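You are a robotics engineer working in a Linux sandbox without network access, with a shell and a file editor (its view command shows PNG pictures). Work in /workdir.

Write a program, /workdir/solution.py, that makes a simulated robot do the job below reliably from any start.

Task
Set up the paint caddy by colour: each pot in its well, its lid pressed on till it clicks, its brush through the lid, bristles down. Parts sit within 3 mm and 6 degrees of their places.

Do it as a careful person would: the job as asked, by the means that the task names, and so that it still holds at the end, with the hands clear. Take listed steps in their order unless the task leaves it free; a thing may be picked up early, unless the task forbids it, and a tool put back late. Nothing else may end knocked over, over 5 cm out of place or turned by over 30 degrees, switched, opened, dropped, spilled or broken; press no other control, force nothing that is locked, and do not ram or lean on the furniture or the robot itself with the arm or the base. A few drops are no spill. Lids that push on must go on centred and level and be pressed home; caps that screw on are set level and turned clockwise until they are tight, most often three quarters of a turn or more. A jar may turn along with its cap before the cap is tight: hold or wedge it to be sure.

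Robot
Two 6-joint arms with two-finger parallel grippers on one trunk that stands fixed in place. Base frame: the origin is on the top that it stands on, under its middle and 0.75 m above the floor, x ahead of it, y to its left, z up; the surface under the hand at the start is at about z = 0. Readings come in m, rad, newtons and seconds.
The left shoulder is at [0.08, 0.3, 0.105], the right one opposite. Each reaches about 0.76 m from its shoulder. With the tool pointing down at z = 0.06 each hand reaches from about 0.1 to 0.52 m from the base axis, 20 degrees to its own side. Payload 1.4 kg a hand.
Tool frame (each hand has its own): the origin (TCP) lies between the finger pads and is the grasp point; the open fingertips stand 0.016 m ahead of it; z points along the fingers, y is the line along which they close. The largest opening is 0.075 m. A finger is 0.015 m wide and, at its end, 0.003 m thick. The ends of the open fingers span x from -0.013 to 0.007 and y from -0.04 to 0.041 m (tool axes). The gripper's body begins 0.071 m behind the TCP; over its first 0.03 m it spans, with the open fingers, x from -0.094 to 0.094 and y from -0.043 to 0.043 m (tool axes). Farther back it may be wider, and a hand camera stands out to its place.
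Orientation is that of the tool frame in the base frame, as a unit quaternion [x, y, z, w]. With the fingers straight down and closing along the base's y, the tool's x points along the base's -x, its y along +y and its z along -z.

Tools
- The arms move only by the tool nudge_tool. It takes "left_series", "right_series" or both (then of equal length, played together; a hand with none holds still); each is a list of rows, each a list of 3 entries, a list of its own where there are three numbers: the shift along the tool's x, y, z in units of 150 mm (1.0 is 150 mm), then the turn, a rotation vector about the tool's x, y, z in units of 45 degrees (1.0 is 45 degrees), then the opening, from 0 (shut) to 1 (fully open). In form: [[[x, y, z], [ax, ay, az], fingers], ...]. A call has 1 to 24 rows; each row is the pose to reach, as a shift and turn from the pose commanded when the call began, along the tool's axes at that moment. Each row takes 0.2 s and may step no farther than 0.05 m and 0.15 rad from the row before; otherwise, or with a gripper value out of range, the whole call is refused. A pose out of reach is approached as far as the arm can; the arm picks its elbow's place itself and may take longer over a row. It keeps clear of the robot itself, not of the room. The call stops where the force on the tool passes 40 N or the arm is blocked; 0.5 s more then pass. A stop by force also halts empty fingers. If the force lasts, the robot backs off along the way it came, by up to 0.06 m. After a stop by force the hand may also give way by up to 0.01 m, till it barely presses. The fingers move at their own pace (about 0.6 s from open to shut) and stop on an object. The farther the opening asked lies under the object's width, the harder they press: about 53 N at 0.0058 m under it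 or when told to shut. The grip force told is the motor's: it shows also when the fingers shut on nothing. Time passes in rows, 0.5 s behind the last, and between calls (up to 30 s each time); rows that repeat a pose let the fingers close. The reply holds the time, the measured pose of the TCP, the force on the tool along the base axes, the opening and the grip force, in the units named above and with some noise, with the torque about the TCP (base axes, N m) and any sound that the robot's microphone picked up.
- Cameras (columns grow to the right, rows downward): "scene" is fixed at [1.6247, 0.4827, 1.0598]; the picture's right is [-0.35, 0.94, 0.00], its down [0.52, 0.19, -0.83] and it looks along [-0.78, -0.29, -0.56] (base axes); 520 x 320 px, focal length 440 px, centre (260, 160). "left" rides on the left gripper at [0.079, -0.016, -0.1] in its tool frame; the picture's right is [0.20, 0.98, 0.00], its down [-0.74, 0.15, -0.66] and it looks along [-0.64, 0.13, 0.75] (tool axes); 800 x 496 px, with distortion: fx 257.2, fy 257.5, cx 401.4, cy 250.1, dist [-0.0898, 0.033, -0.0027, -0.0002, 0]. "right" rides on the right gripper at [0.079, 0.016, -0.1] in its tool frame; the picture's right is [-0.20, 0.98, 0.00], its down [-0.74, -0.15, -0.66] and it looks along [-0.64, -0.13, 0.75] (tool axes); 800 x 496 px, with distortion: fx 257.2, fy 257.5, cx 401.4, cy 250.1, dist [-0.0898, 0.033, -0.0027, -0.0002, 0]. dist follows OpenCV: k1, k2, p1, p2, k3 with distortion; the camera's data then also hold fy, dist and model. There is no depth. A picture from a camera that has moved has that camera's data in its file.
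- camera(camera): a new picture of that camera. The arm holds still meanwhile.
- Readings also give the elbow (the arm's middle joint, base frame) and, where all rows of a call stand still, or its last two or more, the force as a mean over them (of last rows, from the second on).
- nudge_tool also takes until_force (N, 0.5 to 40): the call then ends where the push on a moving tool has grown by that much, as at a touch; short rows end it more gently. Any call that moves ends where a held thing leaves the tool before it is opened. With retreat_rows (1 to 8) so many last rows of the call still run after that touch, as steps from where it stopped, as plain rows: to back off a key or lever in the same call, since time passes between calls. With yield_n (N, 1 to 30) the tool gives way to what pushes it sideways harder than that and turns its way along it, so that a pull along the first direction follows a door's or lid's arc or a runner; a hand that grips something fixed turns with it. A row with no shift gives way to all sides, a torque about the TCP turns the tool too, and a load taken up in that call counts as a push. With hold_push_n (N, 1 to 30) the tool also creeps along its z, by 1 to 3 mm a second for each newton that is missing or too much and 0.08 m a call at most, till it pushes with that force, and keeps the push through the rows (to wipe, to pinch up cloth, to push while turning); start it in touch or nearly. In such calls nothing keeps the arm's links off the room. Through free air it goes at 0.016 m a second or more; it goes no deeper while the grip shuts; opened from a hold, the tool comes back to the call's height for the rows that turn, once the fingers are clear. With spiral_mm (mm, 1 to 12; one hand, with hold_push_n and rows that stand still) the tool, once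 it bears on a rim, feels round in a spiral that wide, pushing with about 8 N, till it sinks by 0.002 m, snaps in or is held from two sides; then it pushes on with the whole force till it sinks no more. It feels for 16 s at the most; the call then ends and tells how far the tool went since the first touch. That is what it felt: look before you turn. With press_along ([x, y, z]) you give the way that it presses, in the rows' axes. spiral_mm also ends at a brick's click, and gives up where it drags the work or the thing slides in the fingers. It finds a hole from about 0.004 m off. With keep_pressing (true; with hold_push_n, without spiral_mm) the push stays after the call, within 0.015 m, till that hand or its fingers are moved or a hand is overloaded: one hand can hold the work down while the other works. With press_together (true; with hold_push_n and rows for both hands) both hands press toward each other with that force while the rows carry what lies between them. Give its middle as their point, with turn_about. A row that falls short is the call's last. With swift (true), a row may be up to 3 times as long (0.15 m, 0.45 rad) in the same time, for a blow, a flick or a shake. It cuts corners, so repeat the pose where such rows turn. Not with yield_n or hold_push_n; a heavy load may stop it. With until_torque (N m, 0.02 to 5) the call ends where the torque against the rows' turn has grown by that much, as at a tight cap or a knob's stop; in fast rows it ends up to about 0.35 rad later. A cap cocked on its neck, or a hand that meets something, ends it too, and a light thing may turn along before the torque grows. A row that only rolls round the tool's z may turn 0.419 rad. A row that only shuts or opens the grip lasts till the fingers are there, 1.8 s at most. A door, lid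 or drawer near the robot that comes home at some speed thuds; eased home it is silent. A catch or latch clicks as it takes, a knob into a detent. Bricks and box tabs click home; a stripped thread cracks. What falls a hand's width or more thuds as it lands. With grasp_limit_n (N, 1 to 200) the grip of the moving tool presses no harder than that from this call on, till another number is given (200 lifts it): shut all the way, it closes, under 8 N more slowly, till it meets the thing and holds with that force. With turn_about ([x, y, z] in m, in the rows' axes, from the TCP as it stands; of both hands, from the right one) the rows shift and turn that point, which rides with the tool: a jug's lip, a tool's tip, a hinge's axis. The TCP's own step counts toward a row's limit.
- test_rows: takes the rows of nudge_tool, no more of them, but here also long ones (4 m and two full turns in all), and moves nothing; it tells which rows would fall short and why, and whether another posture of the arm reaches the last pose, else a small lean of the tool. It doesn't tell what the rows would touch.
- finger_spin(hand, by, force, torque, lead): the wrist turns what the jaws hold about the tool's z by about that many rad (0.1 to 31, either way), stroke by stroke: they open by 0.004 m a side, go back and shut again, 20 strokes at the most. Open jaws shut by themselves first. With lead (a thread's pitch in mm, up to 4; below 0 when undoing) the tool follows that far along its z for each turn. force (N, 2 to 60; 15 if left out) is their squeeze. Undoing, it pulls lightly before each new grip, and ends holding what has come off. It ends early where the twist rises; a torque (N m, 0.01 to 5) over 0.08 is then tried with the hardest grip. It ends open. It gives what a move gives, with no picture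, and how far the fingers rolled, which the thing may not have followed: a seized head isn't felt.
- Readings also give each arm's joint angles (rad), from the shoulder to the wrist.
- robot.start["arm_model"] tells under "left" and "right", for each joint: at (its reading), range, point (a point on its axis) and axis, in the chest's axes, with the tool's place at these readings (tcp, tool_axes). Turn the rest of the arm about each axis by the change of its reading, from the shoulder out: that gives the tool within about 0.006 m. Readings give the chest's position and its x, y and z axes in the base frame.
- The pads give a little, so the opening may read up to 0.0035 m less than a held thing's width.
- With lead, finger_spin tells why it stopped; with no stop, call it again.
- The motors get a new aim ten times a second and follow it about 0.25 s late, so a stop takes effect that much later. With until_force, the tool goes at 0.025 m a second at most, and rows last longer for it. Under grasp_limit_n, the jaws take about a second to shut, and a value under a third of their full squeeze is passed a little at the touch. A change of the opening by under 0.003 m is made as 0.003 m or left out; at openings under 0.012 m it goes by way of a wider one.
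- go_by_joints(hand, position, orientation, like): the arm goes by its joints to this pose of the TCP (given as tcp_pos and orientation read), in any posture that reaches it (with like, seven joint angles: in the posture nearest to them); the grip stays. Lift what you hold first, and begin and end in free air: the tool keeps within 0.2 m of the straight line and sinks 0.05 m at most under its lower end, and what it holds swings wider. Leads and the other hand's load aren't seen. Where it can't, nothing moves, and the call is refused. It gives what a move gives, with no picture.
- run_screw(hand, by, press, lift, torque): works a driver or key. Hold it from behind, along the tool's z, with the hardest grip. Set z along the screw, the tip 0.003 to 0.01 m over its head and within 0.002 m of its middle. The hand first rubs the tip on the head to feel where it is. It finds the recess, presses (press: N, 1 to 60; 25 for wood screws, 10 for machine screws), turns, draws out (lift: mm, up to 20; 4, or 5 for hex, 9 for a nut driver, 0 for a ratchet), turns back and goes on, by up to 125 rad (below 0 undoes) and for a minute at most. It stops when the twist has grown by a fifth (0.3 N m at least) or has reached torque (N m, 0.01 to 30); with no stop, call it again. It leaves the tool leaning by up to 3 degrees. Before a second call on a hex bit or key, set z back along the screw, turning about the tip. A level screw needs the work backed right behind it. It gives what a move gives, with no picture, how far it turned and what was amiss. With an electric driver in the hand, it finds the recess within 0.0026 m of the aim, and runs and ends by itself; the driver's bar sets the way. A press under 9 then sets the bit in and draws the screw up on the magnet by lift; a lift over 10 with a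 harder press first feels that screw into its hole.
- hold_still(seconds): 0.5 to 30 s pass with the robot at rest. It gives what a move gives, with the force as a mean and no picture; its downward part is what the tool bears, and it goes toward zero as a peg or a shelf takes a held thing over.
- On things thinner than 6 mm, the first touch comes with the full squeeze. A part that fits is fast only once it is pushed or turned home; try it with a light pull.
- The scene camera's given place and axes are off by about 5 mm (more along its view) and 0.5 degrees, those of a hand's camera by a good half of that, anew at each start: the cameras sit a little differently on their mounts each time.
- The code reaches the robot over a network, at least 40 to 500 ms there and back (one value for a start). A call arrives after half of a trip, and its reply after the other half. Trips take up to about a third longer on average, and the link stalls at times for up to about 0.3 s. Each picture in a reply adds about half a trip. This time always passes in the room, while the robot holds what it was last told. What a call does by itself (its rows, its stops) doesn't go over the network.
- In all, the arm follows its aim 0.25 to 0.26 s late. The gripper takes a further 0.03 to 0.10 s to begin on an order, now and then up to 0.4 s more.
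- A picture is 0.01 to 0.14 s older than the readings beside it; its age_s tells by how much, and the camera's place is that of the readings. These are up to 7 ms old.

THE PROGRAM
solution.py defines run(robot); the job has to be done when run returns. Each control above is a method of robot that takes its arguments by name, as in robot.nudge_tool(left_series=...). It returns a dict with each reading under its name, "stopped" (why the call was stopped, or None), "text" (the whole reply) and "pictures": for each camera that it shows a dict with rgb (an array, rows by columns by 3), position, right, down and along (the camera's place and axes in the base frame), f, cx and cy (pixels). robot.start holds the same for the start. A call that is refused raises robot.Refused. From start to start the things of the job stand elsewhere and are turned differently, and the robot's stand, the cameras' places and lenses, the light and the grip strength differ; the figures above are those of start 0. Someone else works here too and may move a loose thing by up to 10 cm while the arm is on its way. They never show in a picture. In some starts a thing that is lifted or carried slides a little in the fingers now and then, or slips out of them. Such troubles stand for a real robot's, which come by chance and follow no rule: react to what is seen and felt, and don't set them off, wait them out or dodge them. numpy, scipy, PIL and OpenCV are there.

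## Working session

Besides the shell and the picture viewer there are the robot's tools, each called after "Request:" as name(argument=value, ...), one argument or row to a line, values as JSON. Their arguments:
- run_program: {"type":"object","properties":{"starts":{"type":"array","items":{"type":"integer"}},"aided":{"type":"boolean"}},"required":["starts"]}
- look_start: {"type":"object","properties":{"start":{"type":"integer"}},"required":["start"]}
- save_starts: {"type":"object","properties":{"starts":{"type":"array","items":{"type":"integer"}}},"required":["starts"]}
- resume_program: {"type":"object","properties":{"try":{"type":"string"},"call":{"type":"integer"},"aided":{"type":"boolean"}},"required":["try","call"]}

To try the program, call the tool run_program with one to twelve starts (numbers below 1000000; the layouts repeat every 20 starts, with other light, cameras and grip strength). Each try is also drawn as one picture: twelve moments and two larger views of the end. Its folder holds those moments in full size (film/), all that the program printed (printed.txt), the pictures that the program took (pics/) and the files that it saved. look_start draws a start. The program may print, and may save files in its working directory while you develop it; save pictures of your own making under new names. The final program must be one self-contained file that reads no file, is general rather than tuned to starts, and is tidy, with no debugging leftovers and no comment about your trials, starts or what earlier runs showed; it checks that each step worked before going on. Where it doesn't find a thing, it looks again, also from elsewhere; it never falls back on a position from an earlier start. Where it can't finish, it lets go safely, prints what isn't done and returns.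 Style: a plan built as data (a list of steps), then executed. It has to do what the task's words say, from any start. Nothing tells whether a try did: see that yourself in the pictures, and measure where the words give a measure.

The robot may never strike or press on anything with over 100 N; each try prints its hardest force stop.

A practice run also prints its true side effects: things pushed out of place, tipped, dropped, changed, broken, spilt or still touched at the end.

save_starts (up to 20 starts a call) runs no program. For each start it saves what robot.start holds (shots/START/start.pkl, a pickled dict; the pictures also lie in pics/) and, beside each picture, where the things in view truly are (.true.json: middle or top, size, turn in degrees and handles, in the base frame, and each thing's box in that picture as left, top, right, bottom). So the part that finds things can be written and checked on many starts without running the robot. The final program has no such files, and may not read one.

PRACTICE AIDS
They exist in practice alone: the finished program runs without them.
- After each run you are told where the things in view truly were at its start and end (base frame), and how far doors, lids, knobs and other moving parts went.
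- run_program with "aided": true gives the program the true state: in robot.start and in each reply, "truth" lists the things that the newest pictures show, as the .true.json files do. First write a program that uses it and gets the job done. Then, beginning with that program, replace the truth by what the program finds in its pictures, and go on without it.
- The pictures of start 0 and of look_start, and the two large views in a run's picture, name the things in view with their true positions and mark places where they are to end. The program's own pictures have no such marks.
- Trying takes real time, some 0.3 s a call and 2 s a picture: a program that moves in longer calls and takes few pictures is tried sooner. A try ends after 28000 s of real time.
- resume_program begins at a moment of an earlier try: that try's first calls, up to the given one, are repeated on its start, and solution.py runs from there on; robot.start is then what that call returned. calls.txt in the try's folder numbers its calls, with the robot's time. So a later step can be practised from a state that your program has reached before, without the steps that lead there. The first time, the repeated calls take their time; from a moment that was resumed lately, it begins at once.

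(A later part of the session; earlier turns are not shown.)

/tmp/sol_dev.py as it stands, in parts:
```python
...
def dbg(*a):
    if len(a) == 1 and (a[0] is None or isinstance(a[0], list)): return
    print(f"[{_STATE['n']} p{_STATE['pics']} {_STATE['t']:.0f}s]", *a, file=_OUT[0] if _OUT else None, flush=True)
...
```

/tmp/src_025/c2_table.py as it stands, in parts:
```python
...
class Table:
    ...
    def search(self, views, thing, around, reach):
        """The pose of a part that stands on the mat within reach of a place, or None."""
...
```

```bash
cd /workdir && cat src/d_job.py
```

```text
# ---------------------------------------------------------------- the job

class Job:
    YAWS = np.radians(np.arange(-180, 180, 7.5))
    TILTS = np.radians(np.arange(5, 46, 5))

    def __init__(self, robot):
        self.robot, self.table = robot, Table()
        self.arms = [Arm(robot, name) for name in ("left", "right")]
        self.surveyed, self.mat, self.working, self.lookouts = False, None, None, {}
        for arm in self.arms:
            joints = arm.postures(range(-60, 101, 16), np.arange(0.14, 0.5, 0.05), [0.21], (-40, 0, 40), (-6, 14, 29))
            self.lookouts[arm] = joints[arm.clearance(joints, FULL_OPENING, Solids([POLE]), 0.17) > 0.015]

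    # Getting about and looking.

    def go(self, arm, joints):
        floor = MAT + size("pot" if self.surveyed else "brush")[1]
        arm.offset = np.eye(4)
        route = arm.route(joints, self.table.solids(arm.held), floor - 0.005)
        dbg("go", arm.name, len(route), mm(arm.true(route)[:, :3, 3]).round().tolist())
        arm.follow(route)

    def park(self, arm):
        self.go(arm, arm.postures([-25], [0.27], [0.21], [0], [22])[0])

    def travel(self, arm, joints):
        """Go there, with the other arm out of the way."""
        if self.working not in (None, arm):
            self.park(self.working)
        self.working = arm
        self.go(arm, joints)

    def travel_to(self, arm, tool):
        arm.offset = np.eye(4)
        joints, reachable = arm.solve(tool, margin=0.03)
        if not reachable:
            raise Trouble(f"the {arm.name} arm can't reach")
        self.travel(arm, joints)

    def look(self, arm):
        """Take a picture, and correct the arm's idea of its pose by it."""
        view = arm.picture()
        view.cover_fingers(arm.mount, arm.opening + 0.002 * bool(arm.held))
        if arm.held:
            arm.held.frame = arm.here @ arm.in_hand
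        self.table.anchor(arm, view)
        dbg(later(view))
        return view

    def lookout(self, arms, points, used=(), weights=1.0):
        """The arm and the posture that show the most of the points, unlike the postures used so far."""
        choices = []
        for arm in arms:
            joints = self.lookouts[arm]
            near = distance(arm.true(joints)[:, None, :3, 3], points)
            worth = (arm.sees(joints, points) * (1 - near) * weights).sum(1)
            for old in used:
                worth *= np.minimum(distance(joints, old) / 1.2, 1)
            choices.append((worth.max(), arm, joints[worth.argmax()]))
        return max(choices, key=lambda choice: choice[0])[1:]

    def sweep(self, arms, around, spread, count, used):
        """So many arms and unused postures that show the table, first around a place and then ever farther."""
        points = spots(0.03, MAT).reshape(-1, 3)
        weights = np.exp(-distance(points[:, :2], around[:2]) / spread) * (self.table.solids().distance(points) > 0)
        for _ in range(count):
            arm, joints = self.lookout(arms, points, used, weights)
            weights[arm.sees(joints, points)] *= 0.1
            used.append(joints)
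            yield arm, joints

    def survey(self):
        """Look the table over, calibrate both arms on the caddy, and find the parts."""
        table, shots = self.table, []

        def shoot(arm, joints):
            self.travel(arm, joints)
            view = arm.picture()
            shots.append((arm, arm.joints, view))
            return shots[-1]

        def sight(arm, joints, view, trusting):
            view.eye = arm.true(joints) @ arm.mount
            view.cover_fingers(arm.mount, FULL_OPENING)
            guess = table.caddy if trusting else table.spot_caddy(view)
            if guess is not None and table.sight(arm, joints, view, guess):
                table.caddy = guess if table.caddy is None else table.caddy
                table.calibrate([a for a in self.arms if a.sightings])

        for arm in self.arms:
            arm.take_up()
            heading = np.arctan2(-arm.here[1, 0], -arm.here[0, 0])
            arm.glide(pose((*arm.here[:2, 3], 0.21), pointing(heading, np.radians(26))))
        for arm in self.arms:
            ahead = arm.points[0] + (0.22, -0.08 * arm.side, 0)
            tour = [joints for _, joints in self.sweep([arm], ahead, 0.15, 4, [])]
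            own = [shoot(arm, joints) for joints in sorted(tour, key=lambda joints: joints[0] * arm.side)]
            arm.mount = finger_mount([shot[2] for shot in own], arm.mount, FULL_OPENING)
            dbg("mount", mm(arm.mount[:3, 3]))
            for shot in own:
                sight(*shot, trusting=False)
        for arm in self.arms[::-1]:
            used = [shot[1] for shot in shots if shot[0] is arm]
            for count in range(7):
                if count >= 2 and len(arm.sightings) >= 3:
                    break
                wells = carry(pose((0.35, 0, CADDY_TOP)) if table.caddy is None else table.caddy, WELLS)
                used.append(self.lookout([arm], wells, used)[1])
                sight(*shoot(arm, used[-1]), trusting=bool(arm.sightings))
        if not all(arm.sightings for arm in self.arms):
            raise Trouble("the caddy wasn't found")
        for arm, joints, view in shots:
            if not any(joints is sighting[0] for sighting in arm.sightings):
                sight(arm, joints, view, trusting=True)
        for arm, joints, view in shots:
            view.eye = arm.true(joints) @ arm.mount
        dbg("caddy", desc(table.caddy), table.layout, [mm(a.errors) for a in self.arms])
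        for thing in table.parts.values():
            frame = table.search([shot[2] for shot in shots], thing, table.caddy[:3, 3], np.inf)
            if frame is not None:
                table.record(thing, frame)
        dbg([keep(shot[2]) for shot in shots])
        for thing in table.parts.values():
            self.find(thing)
        self.surveyed = True
        feet = [t.frame[:2, 3] for t in table.parts.values() if t.frame is not None and lean(t.frame) < 6]
        corners = carry(table.caddy, np.array([(x, y, 0) for x in (-1, 1) for y in (-1, 1)]) * CADDY_HALF)
        self.mat = cv2.convexHull(np.float32(feet + list(corners[:, :2])))

    def find(self, thing):
        """Look for a part whose place isn't known, from ever new places; gives whether it is known now."""
        kin = [t.last_seen for t in self.table.parts.values() if t.kind == thing.kind and t.last_seen is not None]
        around = np.mean(kin or [self.table.caddy[:3, 3]], axis=0) if thing.last_seen is None else thing.last_seen
        spread = (0.2 if thing.last_seen is None else 0.06) * 4 ** (len(thing.sought_from) // 8)
        for arm, joints in self.sweep(self.arms, around, spread, 8, thing.sought_from):
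            if thing.sure:
                break
            dbg("find", thing)
            self.travel(arm, joints)
            self.table.track(self.look(arm), around)
        return thing.sure

    # Choosing how.

    def rate(self, arm, thing, frames, grips, lift):
        """The costs of gripping the part at these frames in these ways."""
        force = PRESS[3] * (thing.kind == "lid" and frames[..., 2, 3].max() > CADDY_TOP)
        return arm.rate(frames @ grips, lift, GRIP_OPENING[thing.kind], self.table.solids(thing), force)

    def rate_grips(self, arm, thing, frame, lift):
        """The least cost for each tilt of gripping the part at this frame, and the yaw that gives it."""
        costs = self.rate(arm, thing, frame, grip_on(thing.kind, self.YAWS[None], self.TILTS[:, None]), lift)
        return costs.min(1) + ((np.degrees(self.TILTS) - BEST_TILT[thing.kind]) / 18) ** 2, self.YAWS[costs.argmin(1)]

    def choose(self, thing):
        """The arm and grip for the part's next move, and where to; by way of the mat if no arm can do it all."""
        seat = self.table.seat(thing)
        picks = {arm: self.rate_grips(arm, thing, thing.frame, LIFT) for arm in self.arms}
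        puts = {arm: self.rate_grips(arm, thing, pose(seat), hover(thing, seat))[0] for arm in self.arms}
        choices = []

        def offer(arm, foot, costs, extra):
            total = picks[arm][0] + costs + extra
            k = total.argmin()
            choices.append((total[k], arm, grip_on(thing.kind, picks[arm][1][k], self.TILTS[k]), foot, k))

        for arm in self.arms:
            offer(arm, seat, puts[arm], 1.5 * (arm is not self.working))
        if min(choice[0] for choice in choices) > 22 and thing.kind != "brush":
            for first, second in itertools.product(self.arms, repeat=2):
                if np.isfinite(picks[first][0].min() + puts[second].min()):
                    for foot in self.free_spots(thing, first, second):
                        there = {arm: self.rate_grips(arm, thing, pose(foot), LIFT)[0] for arm in {first, second}}
                        offer(first, foot, there[first], (there[second] + puts[second]).min())
        cost, arm, grip, foot, k = min(choices, key=lambda choice: choice[0])
        dbg("choose", thing, desc(thing.frame), arm.name, "cost %.1f" % cost, "tilt", np.degrees(self.TILTS[k]).round(), "yaw", np.degrees(picks[arm][1][k]).round(), "relay" if foot is not seat else "", mm(foot))
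        return (arm, grip, foot) if np.isfinite(cost) else None

    def free_spots(self, thing, *arms):
        """A few free places on the mat, the nearest to the arms first."""
        feet = spots(0.015, MAT).reshape(-1, 3)
        feet = feet[[cv2.pointPolygonTest(self.mat, (x, y), True) > 0 for x, y, _ in feet.tolist()]]
        feet = feet[self.table.solids().distance(feet + 0.01 * UP) > thing.radius + 0.016]
        reach = np.max([np.abs(distance(feet, arm.points[0]) - 0.33) for arm in arms], axis=0)
        chosen = []
        for foot in feet[reach.argsort()]:
            if len(chosen) < 10 and all(distance(foot, other) > 0.035 for other in chosen):
                chosen.append(foot)
        return chosen

    # Handling.

    def lower(self, arm, goal, point, entry, tolerance, stride):
        """Lower the tool onto a goal pose, keeping a point of the hand on its plumb line.

        From entry above the goal on, it may meet something; gives how far above the goal it ends.
        """
        def off():
            return carry(arm.here, point[None])[0] - carry(goal, point[None])[0]

        def sink(height):
            arm.creep(raised(arm.here, height - off()[2]), point, -off()[:2])
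            dbg("   sink %.1f" % mm(height), mm(off()), mm(step_to(arm.here, goal)[:3]), arm.force)

        free = arm.force[2]
        for _ in range(8):
            gap, askew = off()[2] - entry, np.linalg.norm(step_to(goal, arm.here)[:3])
            if arm.force[2] > free + 2 * TOUCH or askew > 0.07:
                return off()[2]
            if gap < 0.002 or (gap < 0.008 and np.linalg.norm(off()[:2]) < tolerance):
                break
            if gap > 0.012 and askew > 0.008:
                arm.creep(raised(goal, entry + gap - 0.006))
                dbg("   turn", mm(off()), mm(step_to(arm.here, goal)[:3]), arm.force)
            else:
                sink(entry + max(0.55 * gap, 0.0015))
        free = arm.force[2]
        for _ in range(int(entry / stride) + 6):
            if off()[2] < 0.0012 or arm.force[2] > free + TOUCH:
                break
            sink(max(off()[2] - stride, 0))
        for _ in range(3):
            if np.linalg.norm(off()[:2]) > tolerance and off()[2] < 0.003:
                sink(off()[2])
        return off()[2]

    def pick(self, arm, thing, grip):
        """Grip a part and lift it."""
        entry = thing.height - GRIP_HEIGHT[thing.kind] + 0.009
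        planned, arm.grip = thing.frame @ grip, GRIP_OPENING[thing.kind]
        self.travel_to(arm, raised(planned, entry + 0.028))
        if thing not in self.table.track(self.look(arm), thing.middle):
            thing.sure = False
            raise Trouble("it isn't seen where it was")
        tool = thing.frame @ grip
        change = step_to(tool, planned)
        dbg("pick", thing, desc(thing.frame), "change", mm(change), "hand off", mm(step_to(arm.here, tool)))
        room = arm.clearance(arm.solve(tool[None])[0], arm.grip, self.table.solids(thing), 0.0)[0]
        if np.linalg.norm(change[3:]) > 0.015 or np.linalg.norm(change[:3]) > 0.05 or room < 0.002:
            raise Trouble("things have moved")
        if self.lower(arm, tool, PINCH, entry, 0.002, 0.012) > 0.004:
            raise Trouble("the fingers met something")
        in_hand = inverse(arm.here) @ thing.frame
        axis = unit(in_hand[:3, 2] * (1, 0, 1))
        held_at = carry(in_hand, UP[None] * GRIP_HEIGHT[thing.kind])[0] * (1, 0, 1)
        arm.in_hand = standing(held_at - axis * GRIP_HEIGHT[thing.kind], axis)
        arm.held, arm.jolted, thing.sure = thing, False, False
        arm.set_grip(0.0)
        self.check_grip(arm)
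        if thing.kind == "brush" and self.table.on_caddy(thing.middle):
            self.draw_out(arm)
        else:
            arm.glide(raised(arm.here, LIFT))
        self.check_grip(arm)

    def draw_out(self, arm):
        """Draw the held brush out of its lid, along its own axis."""
        start, point = arm.here @ arm.in_hand, arm.in_hand[:3, 3]
        for _ in range(14):
            drawn = carry(arm.here, point[None])[0] - start[:3, 3]
            if drawn[2] < LIFT - 0.005:
                astray = drawn - start[:3, 2] * drawn[2] / start[2, 2]
                arm.creep(pose(STRIDE["brush"] * start[:3, 2]) @ arm.here, point, -astray[:2])
                dbg("   draw", mm(drawn), mm(astray), arm.force)

    def check_grip(self, arm):
        if not arm.holding():
            raise Trouble("it isn't in the fingers")

    def line_up(self, arm, foot):
        """Bring the held part upright above a place and measure it there; gives the pose to put it down in."""
        thing, table = arm.held, self.table
        lift = hover(thing, foot)
        for _ in range(3):
            frames = pose(foot, turn(np.outer(self.YAWS, UP)))
            costs = self.rate(arm, thing, frames, inverse(arm.in_hand), lift)
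            if np.isinf(costs.min()):
                raise Trouble("it can't be put there as it is held")
            frame, before = frames[costs.argmin()], arm.in_hand
            self.travel_to(arm, raised(frame, lift) @ inverse(before))
            self.check_grip(arm)
            view = self.look(arm)
            measured = table.measure_load(arm, view)
            if thing.kind == "lid" and foot[2] > MAT and not table.verify(view, table.beneath(thing)[0]):
                raise Trouble("its pot isn't in the well")
            change = step_to(arm.in_hand, before)
            if measured and np.linalg.norm(change[:3]) < 0.1 and np.linalg.norm(change[3:]) < 0.012:
                break
        dbg("hover", thing, desc(pose(-foot) @ arm.here @ arm.in_hand), truth(thing, self.table))
        return frame

    def insert(self, arm, foot):
        """Lower the held part into a place, trying again beside it where it meets an edge."""
        thing, clicks, on_caddy = arm.held, arm.clicks, foot[2] > MAT
        entry, pause, stride = mouth(thing, foot) - foot[2], PAUSE[thing.kind] * on_caddy, STRIDE[thing.kind]
        for aside in ASIDE if on_caddy or thing.kind == "brush" else ASIDE[:2]:
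            frame = self.line_up(arm, foot + aside)
            tool = frame @ inverse(arm.in_hand)
            arm.glide(raised(tool, entry + 0.024))
            self.look(arm)
            dbg("near", thing, desc(pose(-foot) @ arm.here @ arm.in_hand), truth(thing, self.table))
            left = pause + self.lower(arm, raised(tool, pause), arm.in_hand[:3, 3], entry - pause, 0.0006, stride)
            if thing.kind == "brush" and on_caddy and left < pause + 0.004:
                self.table.thread_load(arm, self.look(arm))
                dbg("pause", thing, desc(pose(-foot) @ arm.here @ arm.in_hand), truth(thing, self.table))
                tool = pose(-aside - arm.drift) @ frame @ inverse(arm.in_hand)
                left = self.lower(arm, tool, arm.in_hand[:3, 3], 0.0, 0.0006, stride)
            dbg("left %.1f" % mm(left), thing, "BLOCKED" * int(left >= JAMMED[thing.kind]))
            self.check_grip(arm)
            if left < JAMMED[thing.kind] and (thing.kind != "lid" or not on_caddy or self.press_on(arm, clicks)):
                return
            self.lift_out(arm)
        raise Trouble("it doesn't go in")

    def lift_out(self, arm):
        """Raise the held part straight up, clear of whatever it was to go into."""
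        arm.jolted = True
        arm.glide(raised(arm.here, max(HOVER[arm.held.kind] - (arm.here @ arm.in_hand)[2, 3], 0.002)))

    def press_on(self, arm, clicks):
        """Press the held lid ever harder, till the arm has heard more than so many clicks; gives whether it has."""
        top = carry(arm.in_hand, UP[None] * arm.held.height)[0]
        with suppress(Trouble):
            for force in PRESS:
                if arm.clicks > clicks:
                    break
                arm.press(top, force)
                dbg("press", force, desc(pose(-self.table.seat(arm.held)) @ arm.here @ arm.in_hand), arm.force, arm.clicks)
            arm.press(top, 2)
        arm.held.clicked = arm.clicks > clicks
        return arm.held.clicked

    def let_go(self, arm):
        thing, arm.held = arm.held, None
        self.table.record(thing, arm.here @ arm.in_hand, sure=False)
        arm.set_grip(GRIP_OPENING[thing.kind])
        arm.glide(raised(arm.here, thing.height - GRIP_HEIGHT[thing.kind] + 0.04))

    def put(self, arm, foot):
        """Put the held part into a place, and see that it is there."""
        thing = arm.held
        self.insert(arm, foot)
        thing.placings += 1
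        self.let_go(arm)
        meant = thing.frame
        if self.table.recheck(self.look(arm), thing, meant) and thing.kind == "brush" and foot[2] > MAT:
            arm.drift += 0.4 * capped((thing.frame - meant)[:3, 3] * (1, 1, 0) - arm.drift, 0.003)
            dbg("drift", mm(arm.drift), "meant", mm(meant[:3, 3] - foot), "got", mm(thing.frame[:3, 3] - foot))
        dbg("placed", thing, thing.sure, "home", self.table.home(thing), truth(thing, self.table))

    def set_down(self, arm):
        """Put a part that can't go home on the mat, or else let it go where it meets something."""
        thing = arm.held
        sleeve = self.table.sleeves.get(thing.colour) if thing.kind == "brush" else None
        for foot in [sleeve.frame[:3, 3]] if sleeve else self.free_spots(thing, arm)[:4]:
            with suppress(Trouble, self.robot.Refused):
                if arm.held and arm.holding():
                    self.lift_out(arm)
                    self.put(arm, foot)
        if arm.held and arm.holding():
            drop = (arm.here @ arm.in_hand)[2, 3] - MAT
            with suppress(Trouble, self.robot.Refused):
                self.lower(arm, raised(arm.here, -drop), arm.in_hand[:3, 3], drop, 0.002, 0.008)
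            self.let_go(arm)

    def recover(self, arm):
        """After trouble, get the hand empty, open and clear."""
        arm.shunned = np.vstack([arm.shunned, arm.joints])
        with suppress(Trouble, self.robot.Refused):
            if arm.held and arm.holding():
                self.set_down(arm)
        with suppress(Trouble, self.robot.Refused):
            if arm.held:
                thing, arm.held = arm.held, None
                self.table.record(thing, arm.here @ arm.in_hand, sure=False)
                thing.forget()
                arm.set_grip(GRIP_OPENING[thing.kind])
            arm.glide(raised(arm.here, np.clip(0.2 - arm.here[2, 3], 0.01, 0.05)))

    # The steps.

    def set_up(self, thing):
        """Bring a part home."""
        for _ in range(6):
            if self.table.home(thing) or not all(map(self.table.home, self.table.beneath(thing))):
                return
            try:
                if not self.find(thing):
                    return
                if not (self.table.home(thing) or thing.clicked):
                    move = self.choose(thing)
                    if move is None:
                        return
                    arm, grip, foot = move
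                    self.pick(arm, thing, grip)
                    self.put(arm, foot)
                    dbg(checkpoint(self))
            except (Trouble, self.robot.Refused) as trouble:
                print(f"{thing}: {trouble}")
                dbg("TROUBLE", checkpoint(self))
                self.recover(self.working)

    def inspect(self):
        """Look the caddy over slantwise from both sides, to see that all is still in its place."""
        points = carry(raised(self.table.caddy, 0.07), WELLS)
        for arm in sorted(self.arms, key=lambda arm: arm is not self.working):
            eyes = arm.true(self.lookouts[arm]) @ arm.mount
            slant = unit(points[:, :2] - eyes[:, None, :2, 3]) @ unit(np.array([1, -arm.side]))
            self.travel(*self.lookout([arm], points, weights=slant.clip(0) ** 4))
            self.table.review(self.look(arm))
        for t in self.table.parts.values(): dbg("final", t, mm(t.middle - self.table.seat(t))[:2], self.table.home(t), truth(t, self.table)) if t.kind == "brush" and t.frame is not None else 0  # dbg

    def plan(self):
        """All pots, then the lids, then the brushes; of each kind the far row first."""
        def order(thing):
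            x, y, _ = self.table.seat(thing) - self.table.caddy[:3, 3]
            return KINDS.index(thing.kind), x < 0, y

        parts = sorted(self.table.parts.values(), key=order)
        if ONLY: parts = [p for p in parts if p.colour in ONLY]  # dbg
        return [(self.set_up, thing) for thing in parts] + [(self.inspect,)]

    def undone(self):
        if ONLY: return [str(t) for t in self.table.parts.values() if t.colour in ONLY and not self.table.home(t)]  # dbg
        return [str(thing) for thing in self.table.parts.values() if not self.table.home(thing)]


def mouth(thing, foot):
    """The height from which on a part may meet something on its way down to a place."""
    if foot[2] > MAT:
        return MOUTH[thing.kind]
    return SLEEVE_TOP if thing.kind == "brush" else MAT + 0.008


def hover(thing, foot):
    """How far above its place a part is brought before it is lowered."""
    return HOVER[thing.kind] - foot[2]


ONLY = None  # dbg


def run(robot):
    job = Job(robot)
    try:
        job.survey()
        plan = job.plan()
        for _ in range(5):
            if job.undone():
                for action, *arguments in plan:
                    action(*arguments)
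    except (Trouble, robot.Refused) as trouble:
        print(f"Stopped: {trouble}.")
    with suppress(Trouble, robot.Refused):
        job.park(job.working)
    print(f"Not done: {', '.join(job.undone())}." if job.undone() else "The caddy is set up.")
```

```bash
cd /workdir && sed -n 796,1085p solution.py
```

```text
class Table:
    """What is known of the caddy and the parts, and how pictures add to it."""

    def __init__(self):
        self.caddy, self.layout, self.sleeves = None, None, {}
        self.parts = {(kind, colour): Thing(kind, colour) for kind in KINDS for colour in COLOURS}

    def rings(self, caddy, layout=None):
        return [Thing("ring", colour, caddy @ pose(well)) for colour, well in zip(layout or self.layout, WELLS)]

    def landmarks(self):
        return self.rings(self.caddy) + [t for t in self.parts.values() if t.kind == "lid" and self.home(t)]

    def seat(self, thing):
        """Where the foot of a part belongs: in the middle of its well, a lid half way from there to its pot."""
        middle, pot = carry(self.caddy, WELLS)[self.layout.index(thing.colour)], self.parts["pot", thing.colour]
        if thing.kind == "lid" and self.home(pot):
            middle = (middle + pot.middle) / 2
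        return np.r_[middle[:2], SEAT[thing.kind]]

    def home(self, thing):
        """Whether a part is in its place. The well holds a pot and its lid; a brush is loose and needs a margin."""
        if not thing.sure or (thing.kind == "lid" and not thing.clicked):
            return False
        lenience = np.interp(thing.placings, (2, 5), (0, 1)) if thing.kind == "brush" else 2
        off = distance(thing.middle, self.seat(thing) + UP * thing.height / 2)
        return off < 0.002 + 0.001 * lenience and lean(thing.frame) < 1 + 1.5 * lenience

    def beneath(self, thing):
        """The parts that have to be home before this one."""
        return [self.parts[kind, thing.colour] for kind in KINDS[:KINDS.index(thing.kind)]]

    def solids(self, thing=None, sleeves=True):
        """All that may be in the way of handling or seeing a part."""
        if self.caddy is None:
            return Solids([POLE])
        others = [t for t in self.parts.values() if t.frame is not None and t is not thing]
        alike = [t for t in others + self.rings(self.caddy) if thing and t.colour == thing.colour]
        others = [t for t in others if t not in alike] + list(self.sleeves.values()) * sleeves
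        fixed = [POLE, (raised(self.caddy, -CADDY_HALF[2]), CADDY_HALF, False)]
        return Solids(fixed + [t.solid() for t in others], [t.solid() for t in alike])

    def spot_caddy(self, view):
        """The caddy's pose as the picture has it, found from nothing but the rings' colours.

        Lids may lie beside it as if they were a row of wells, so each ring has to match.
        """
        for discs in view.ring_grids()[:8]:
            layout, centres = [COLOURS[d[0]] for d in discs], np.array([d[1] for d in discs])
            if self.layout not in (None, layout):
                continue
            across = centres[3:].mean(0) - centres[:3].mean(0)
            frame = pose(centres.mean(0), turn(UP * np.arctan2(across[1], across[0])))

            def misses(step):
                wells = carry(moved(frame, step), WELLS)
                return np.r_[np.ravel(view.pixels(wells) - view.pixels(centres)), 3 * step / LOOSE]

            frame = moved(frame, least_squares(misses, np.zeros(6), x_scale=LOOSE).x)
            fit = view.align(self.rings(frame, layout), frame, LOOSE, Solids([POLE]))
            frame = fit.motion @ frame
            each = [view.align([ring], frame, SLACK, Solids([POLE]), (3,)) for ring in self.rings(frame, layout)]
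            if fit.good(0.85, 0.6) and lean(frame) < 10 and all(ring.good(0.3, 0.3) for ring in each):
                self.layout = layout
                return frame
        return None

    def sight(self, arm, joints, view, guess):
        """Note where the picture has the caddy, as evidence of the arm's errors."""
        marks = self.landmarks() if guess is self.caddy else self.rings(guess)
        fit = view.align(marks, guess, LOOSE / 5, self.solids() if guess is self.caddy else Solids([POLE]))
        if not fit.good(0.7, 0.0):
            return False
        noise = fit.doubt + np.diag(SLACK ** 2)
        arm.sightings.append((joints, view.eye, fit.motion @ guess, np.linalg.cholesky(np.linalg.inv(noise)).T))
        return True

    def calibrate(self, arms):
        """Fit the errors of the arms and the caddy's place to all sightings."""
        def caddy(values):
            return pose((*values[:2], CADDY_TOP), turn(UP * values[2]))

        def misses(values):
            return np.concatenate([arm.misses(errors, caddy(values))
                                   for arm, errors in zip(arms, np.split(values[3:], len(arms)))])

        start = np.r_[self.caddy[:2, 3], np.arctan2(self.caddy[1, 0], self.caddy[0, 0])]
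        values = least_squares(misses, np.concatenate([start] + [arm.errors for arm in arms]), x_scale=0.01).x
        self.caddy = caddy(values)
        for arm, errors in zip(arms, np.split(values[3:], len(arms))):
            arm.errors = errors

    def anchor(self, arm, view):
        """Correct the arm's idea of its own pose by the rings and lids in view."""
        view.anchored = self.sight(arm, arm.joints, view, self.caddy)
        if view.anchored:
            arm.errors = least_squares(arm.misses, arm.errors, args=(self.caddy,), x_scale=0.01, loss="soft_l1").x
            view.eye = arm.here @ arm.mount
            arm.offset = inverse(view.align(self.landmarks(), arm.here, SLACK, self.solids(), (3, 3)).motion)
            view.eye = arm.here @ arm.mount

    def showing(self, kind, frame):
        """The shape that a part shows where it is, and the height below which it can't be seen."""
        if kind == "lid" or lean(frame) > 30:
            return kind, -1.0
        if self.on_caddy(frame[:3, 3]):
            return kind, MOUTH[kind] + 0.004
        return "stub" if kind == "brush" else kind, -1.0

    def on_caddy(self, points, margin=0.0):
        local = (points - self.caddy[:3, 3]) @ self.caddy[:3, :3]
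        return (np.abs(local[..., :2]) < np.add(CADDY_HALF[:2], margin)).all(-1)

    def match(self, view, thing, frame, spread, windows=(10, 5, 3, 3)):
        """The part's pose in the picture, from a guess at it, and the fit."""
        shape, above = self.showing(thing.kind, frame)
        pivot, solids = pose(frame[:3, 3] + frame[:3, 2] * min(thing.height / 2, WAIST)), self.solids(thing)
        fit = max((view.align([Thing(kind, thing.colour, frame)], pivot, spread, solids, windows, above)
                   for kind in [shape] + ["shaft"] * (shape == "brush")), key=lambda fit: fit.matched)
        return fit.motion @ frame, fit

    def settle(self, view, thing, frame):
        """Like match, for a part that sits in its place."""
        return self.match(view, thing, frame, SEATED[thing.kind], (6, 4, 3, 3))

    def votes(self, view, thing, frames):
        shape, above = self.showing(thing.kind, frames[0])
        return view.votes(shape, thing.colour, frames, above)

    def hole(self, view, brush):
        """The middle of the hole in a brush's lid, measured anew, as the brush may have pushed the lid along."""
        lid = self.beneath(brush)[-1]
        found = lid.clicked and self.recheck(view, lid, lid.frame)
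        return np.r_[(lid.middle if found else self.seat(brush))[:2], SEAT["brush"] + WAIST]

    def stand_in_lid(self, view, brush):
        """Like match, for a brush that stands upright in its lid or has tipped against the edge of the hole."""
        hole = self.hole(view, brush)
        leaning = pose(hole, turn(LEANS)) @ pose(-UP * WAIST)
        frames = [pose(hole - UP * WAIST), *leaning[self.votes(view, brush, leaning).argsort()[-3:]]]
        frame, fit = max((self.settle(view, brush, frame) for frame in frames), key=lambda match: match[1].matched)
        top = carry(frame, UP[None] * brush.height)[0]
        aside = (top - hole) * (1, 1, 0)
        waist = hole + capped(0.7 * aside, PLAY)
        axis = unit(top - waist) if np.linalg.norm(aside) > TIPPED else UP
        return standing(waist - axis * WAIST, axis), fit

    def locate(self, view, thing, guess):
        """Like match, but a part is taken to be in its place or upright on the mat unless it plainly isn't."""
        seat = self.seat(thing)
        if thing.kind == "brush" and lean(guess) < 30:
            if not self.on_caddy(guess[:3, 3]):
                return self.match(view, thing, pose((*guess[:2, 3], MAT)), SLEEVED, (16, 10, 5, 3, 3))
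            return self.stand_in_lid(view, thing)
        if thing.clicked or distance(guess[:3, 3], seat) < 0.01:
            return self.settle(view, thing, pose(seat))
        frame, fit = self.match(view, thing, guess, FREE)
        foot = Thing(thing.kind, frame=frame if fit.good() else guess).middle * (1, 1, 0) + MAT * UP
        upright, check = self.match(view, thing, pose(foot), STANDING, (8, 4, 3))
        if fit.good(0.8) and (fit.matched > 1.12 * check.matched or not check.good()):
            return frame, fit
        return upright, check

    def search(self, views, thing, around, reach):
        """The pose of a part that stands on the mat within reach of a place, or None."""
        feet = spots(0.004, MAT).reshape(-1, 3)
        feet = feet[(distance(feet[:, :2], around[:2]) < reach) & ~self.on_caddy(feet, thing.radius - 0.006)]
        probes = [(0, 0, 0.11)] if thing.kind == "brush" else [(x, 0, thing.height / 2) for x in (-0.012, 0.012)]
        own, others = COLOURS.index(thing.colour), self.solids(thing, sleeves=False)
        likely = np.array([distance(feet, view.eye[:3, 3]) < SIGHT for view in views])
        for view, hits in zip(views, likely):
            labels, glare = view.label_at(view.pixels(feet[hits, None] + probes))
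            hits[hits] = (labels == own).any(1) & ((labels == own) | glare).all(1)
            hits[hits] = ~others.hide(view.eye[:3, 3], feet[hits] + np.mean(probes, axis=0))
        some = likely.any(0)
        some[some] = others.distance(feet[some] + UP * thing.height / 2) > thing.radius / 2
        if not some.any():
            return None
        frames, likely = pose(feet[some]), likely[:, some]
        votes = np.zeros(likely.shape)
        for view, hits, row in zip(views, likely, votes):
            if hits.any():
                row[hits] = self.votes(view, thing, frames[hits])
        score = votes.sum(0)
        for _ in range(3):
            best = score.argmax()
            foot = frames[best, :3, 3]
            if score[best] < -0.2:
                break
            worth = [(likely[k, best] + votes[k, best]) / distance(view.eye[:3, 3], foot)
                     for k, view in enumerate(views)]
            view = views[np.argmax(worth)]
            frame, fit = self.locate(view, thing, frames[best])
            end_on = dot(unit(view.eye[:3, 3] - frame[:3, 3]), frame[:3, 2]) > 0.975  # then pots and lids look alike
            support = np.interp(score[best], (0.2, 0.4, 1.4, 1.5), (0.9, 0.75, 0.75, 0.6))
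            if not end_on and (fit.good(support, 0.6) or fit.good(0.93, 0.5)):
                return frame
            score[distance(frames[:, :3, 3], foot) < 0.02] = -np.inf
        return None

    def recheck(self, view, thing, guess):
        """Whether the picture shows the part about where it is guessed to be; one that is plainly gone is forgotten."""
        if self.on_caddy(guess[:3, 3]) and not view.anchored:
            return False
        frame, fit = self.locate(view, thing, guess)
        if fit.good(0.6, 0.4):
            self.record(thing, frame)
            return True
        if fit.coverage > 0.5 and fit.support < 0.4 and not thing.clicked:
            thing.forget()
        return False

    def verify(self, view, thing):
        """Whether a part is still home, as far as the picture can tell."""
        if view.anchored and self.home(thing):
            fit = self.settle(view, thing, pose(self.seat(thing)))[1]
            if fit.coverage > 0.5 and fit.support < 0.35:
                thing.forget()
        return self.home(thing)

    def review(self, view):
        """Check the finished work against a picture; it tells where a brush stands across the line of sight."""
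        rings = view.align(self.rings(self.caddy), self.caddy, 3 * SLACK, self.solids(), (3, 3))
        view.eye = inverse(rings.motion) @ view.eye
        for colour in COLOURS:
            pot, lid, brush = (self.parts[kind, colour] for kind in KINDS)
            if self.verify(view, brush if lid.clicked else pot) and lid.clicked and rings.good(0.7, 0.25):
                frame, fit = self.settle(view, brush, pose(self.seat(brush)))
                across = unit(np.cross(UP, brush.middle - view.eye[:3, 3]))
                if fit.good(0.85, 0.55) and lean(frame) < 4:
                    miss = dot(Thing("brush", frame=frame).middle - brush.middle, across)
                    self.record(brush, pose(miss * across) @ brush.frame)

    def track(self, view, around):
        """Check the loose parts near a place against the picture and seek the lost ones; gives those that it shows."""
        loose = [t for t in self.parts.values() if not self.home(t)]
        loose = [t for t in loose if t.kind != "brush" or not t.sure or distance(t.middle, around) < 0.02]
        seen = []
        for thing in loose:
            guess = thing.frame
            if guess is None and thing.last_seen is not None and self.on_caddy(thing.last_seen):
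                guess = pose(self.seat(thing))
            if guess is not None and distance(guess[:2, 3], around[:2]) < NEAR and self.recheck(view, thing, guess):
                seen.append(thing)
        for thing in loose:
            if thing not in seen and not thing.clicked:
                frame = self.search([view], thing, around, NEAR if thing.sure else np.inf)
                if frame is not None:
                    self.record(thing, frame)
                    seen.append(thing)
        return seen

    def record(self, thing, frame, sure=True):
        thing.frame = standing(frame[:3, 3], frame[:3, 2])
        thing.last_seen, thing.sure, thing.sought_from = thing.middle, sure, []
        if sure and thing.kind == "brush" and lean(frame) < 6 and not self.on_caddy(thing.middle):
            self.sleeves[thing.colour] = Thing("sleeve", frame=pose((*thing.middle[:2], MAT)))

    def measure_load(self, arm, view):
        """Measure how the held part sits in the fingers; gives whether that worked."""
        def match(frame):
            body, funnel = (Thing(kind, thing.colour, frame) for kind in (thing.kind, "funnel"))
            fit = max((view.align(shapes, pose(pinch[:3, 3], frame[:3, :3]), spread, self.solids(thing), windows)
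                       for shapes in [[body]] + [[body, funnel]] * (thing.kind == "lid")), key=lambda fit: fit.matched)
            return fit.motion @ frame, fit

        thing, pinch = arm.held, arm.here @ pose(PINCH)
        spread = STEADY if thing.kind == "brush" and not arm.jolted else PINCHED
        windows = (20, 10, 5, 3, 3) if thing.kind == "brush" else (10, 5, 3, 3)
        frame, fit = match(arm.here @ arm.in_hand)
        if not fit.good(0.75, 0.2):
            slips = np.array([(0, a, 0, x, 0, z) for a in np.arange(-0.9, 0.91, 0.06)
                              for x in np.arange(-12, 13, 3) / 1000 for z in np.arange(-12, 25, 3) / 1000])
            frames = pinch @ moved(np.eye(4), slips) @ pose(-PINCH) @ arm.in_hand
            slid, check = match(frames[view.votes(thing.kind, thing.colour, frames).argmax()])
            if check.good(0.6, 0.2) and check.matched > 1.3 * fit.matched:
                frame, fit = slid, check
        if not fit.good(0.5, 0.2):
            return False
        thing.frame, arm.in_hand = frame, inverse(arm.here) @ frame
        return True

    def thread_load(self, arm, view):
        """Correct how the held brush is taken to sit in the fingers, knowing that it passes through its lid."""
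        frame, hole = arm.held.frame, self.hole(view, arm.held)
        miss = hole - frame[:3, 3] - frame[:3, 2] * (hole[2] - frame[2, 3]) / frame[2, 2]
        arm.in_hand = inverse(arm.here) @ pose(miss - capped(miss, PLAY / 2)) @ frame

# ---------------------------------------------------------------- the job
```

View /workdir/runs/026_start718/film.png

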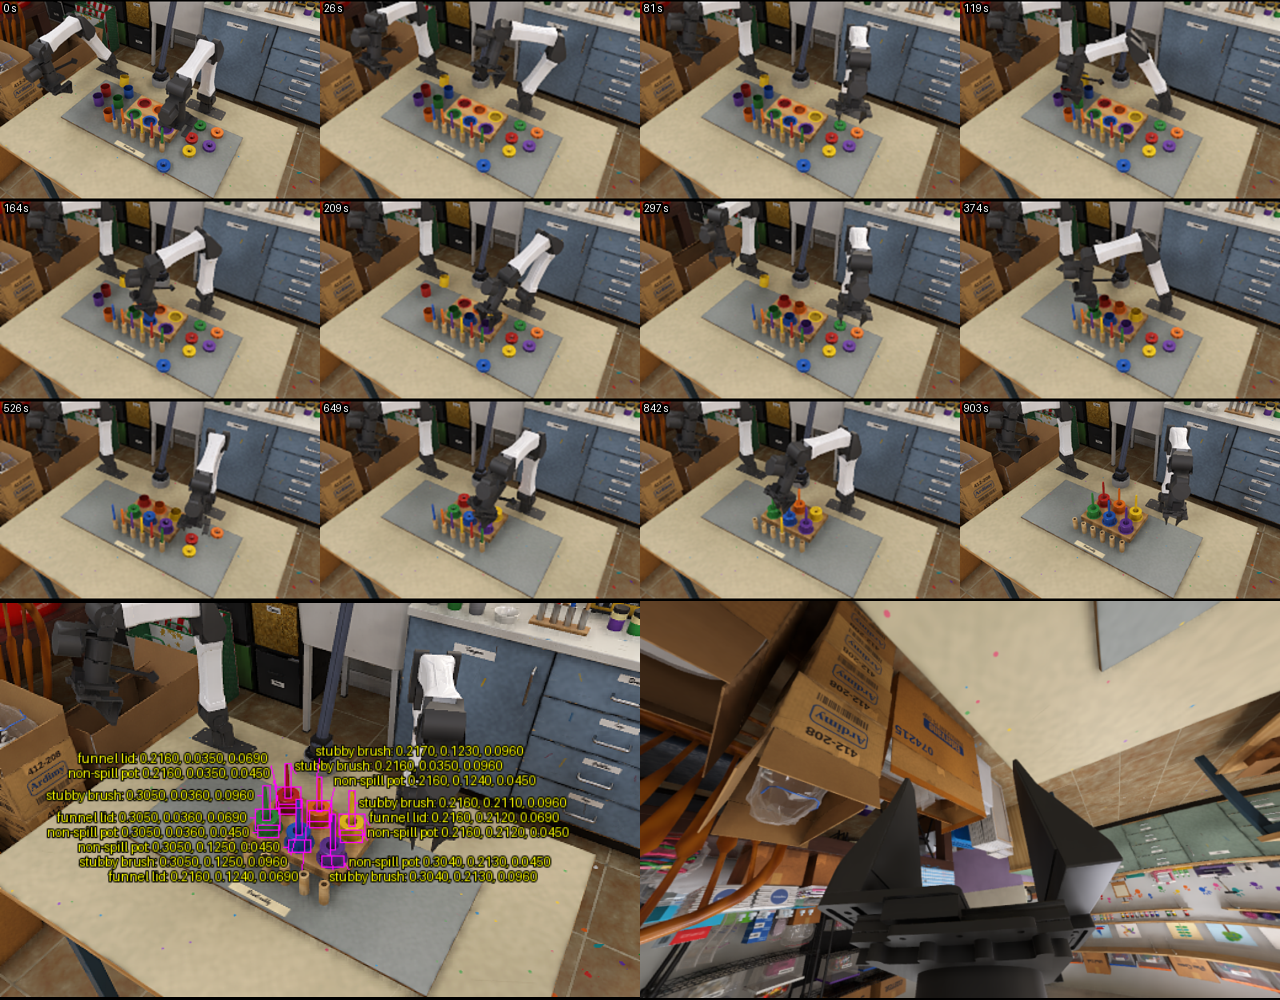

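```bash
cd /workdir && grep -n 'def truth' -A22 dev/*.py | head -60; grep -h 'final' runs/024_start500/dbg.txt | cut -c1-220 | tail -6
```

```text
dev/shim.py:79:def truth(thing, table=None):
dev/shim.py-80-    c = [t for t in _STATE.get('truth') or [] if thing.kind in t['name']]
dev/shim.py-81-    if not c or thing.frame is None: return ''
dev/shim.py-82-    t = min(c, key=lambda t: distance(np.array(t['centre']), thing.middle))
dev/shim.py-83-    return f"TRUE mid {mm(t['centre'])} tilt {t['tilt']} mine-true {mm(thing.middle - t['centre'])}"
[647 p106 839s] final red brush [-0.4  0.3] True TRUE mid [434.  64.  96.] tilt 0 mine-true [-10.8  -0.4  -0.4]
[647 p106 839s] final orange brush [-1.1 -0.5] True TRUE mid [433. -25.  96.] tilt 0 mine-true [-10.   -0.2  -0.4]
[647 p106 839s] final yellow brush [ 1.  -0.6] True TRUE mid [ 436. -113.   96.] tilt 0 mine-true [-10.4  -0.3  -0.4]
[647 p106 839s] final green brush [-0.7  0.6] True TRUE mid [346.  63.  96.] tilt 0 mine-true [-11.2   0.3  -0.4]
[647 p106 839s] final blue brush [ 0.5 -0.7] True TRUE mid [347. -25.  96.] tilt 0 mine-true [-10.4  -0.9  -0.4]
[647 p106 839s] final purple brush [ 0.9 -0.2] True TRUE mid [ 347. -113.   96.] tilt 0 mine-true [-9.5 -0.4 -0.4]
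```

```bash
cd /workdir && cat > /tmp/bias.py <<'E'
import re,glob,numpy as np
yc={0:-25,12:-25,2:25,4:25,10:25,3:-125.7,13:-125.7,5:-175.5,18:125}
pos={'red':(1,1),'orange':(1,0),'yellow':(1,-1),'green':(-1,1),'blue':(-1,0),'purple':(-1,-1)}
rows=[]
for d in sorted(glob.glob('runs/024_*')):
    s=int(d.split('start')[1]); L=s%20
    last={}
    for l in open(d+'/dbg.txt'):
        m=re.search(r'final (\w+) brush \[([^\]]*)\] (\w+) TRUE mid \[([^\]]*)\]',l)
        if m: last[m[1]]=(np.array(m[2].split(),float),np.array(m[4].split(),float)[:2],m[3])
    for c,(e,t,h) in last.items():
        i,j=pos[c]
        if L==18: w=np.array([260-44*i,125-88*j])
        else: w=np.array([(389.3 if L in(3,13,5) else 390)+44*i,yc.get(L,-75)+88*j])
        if np.linalg.norm(t-w)<8: rows.append((s,c,*e,*(t-w)))
a=np.array([r[2:] for r in rows]); C=np.array([r[1] for r in rows]); L18=np.array([r[0]%20==18 for r in rows])
print(len(a),'est mean',a[:,:2].mean(0).round(2),'true mean',a[:,2:].mean(0).round(2),'err mean',(a[:,2:]-a[:,:2]).mean(0).round(2),'sd',(a[:,2:]-a[:,:2]).std(0).round(2))
for c in pos:
    k=(C==c)&~L18; e=a[k,2:]-a[k,:2]; print(c,k.sum(),'true',a[k,2:].mean(0).round(2),'err',e.mean(0).round(2),e.std(0).round(2))
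e=a[L18,2:]-a[L18,:2]; print('L18',e.mean(0).round(2),e.std(0).round(2))
print(np.sort(np.hypot(a[:,2],a[:,3]))[-10:].round(1))
E
python3 /tmp/bias.py
```

```text
71 est mean [ 0.06 -0.21] true mean [ 0.31 -0.05] err mean [0.25 0.16] sd [0.48 0.51]
red 8 true [0.35 0.45] err [0.12 0.45] [0.46 0.23]
orange 8 true [-0.03 -0.3 ] err [0.26 0.26] [0.33 0.41]
yellow 8 true [ 0.72 -0.18] err [0.64 0.45] [0.6  0.39]
green 8 true [0.22 0.58] err [0.34 0.2 ] [0.29 0.45]
blue 8 true [-0.4   0.45] err [0.26 0.55] [0.36 0.39]
purple 8 true [0.6  0.57] err [0.36 0.29] [0.36 0.25]
L18 [ 0.08 -0.27] [0.51 0.48]
[2.2 2.2 2.2 2.2 2.2 2.2 2.7 2.8 2.8 3.2]
```

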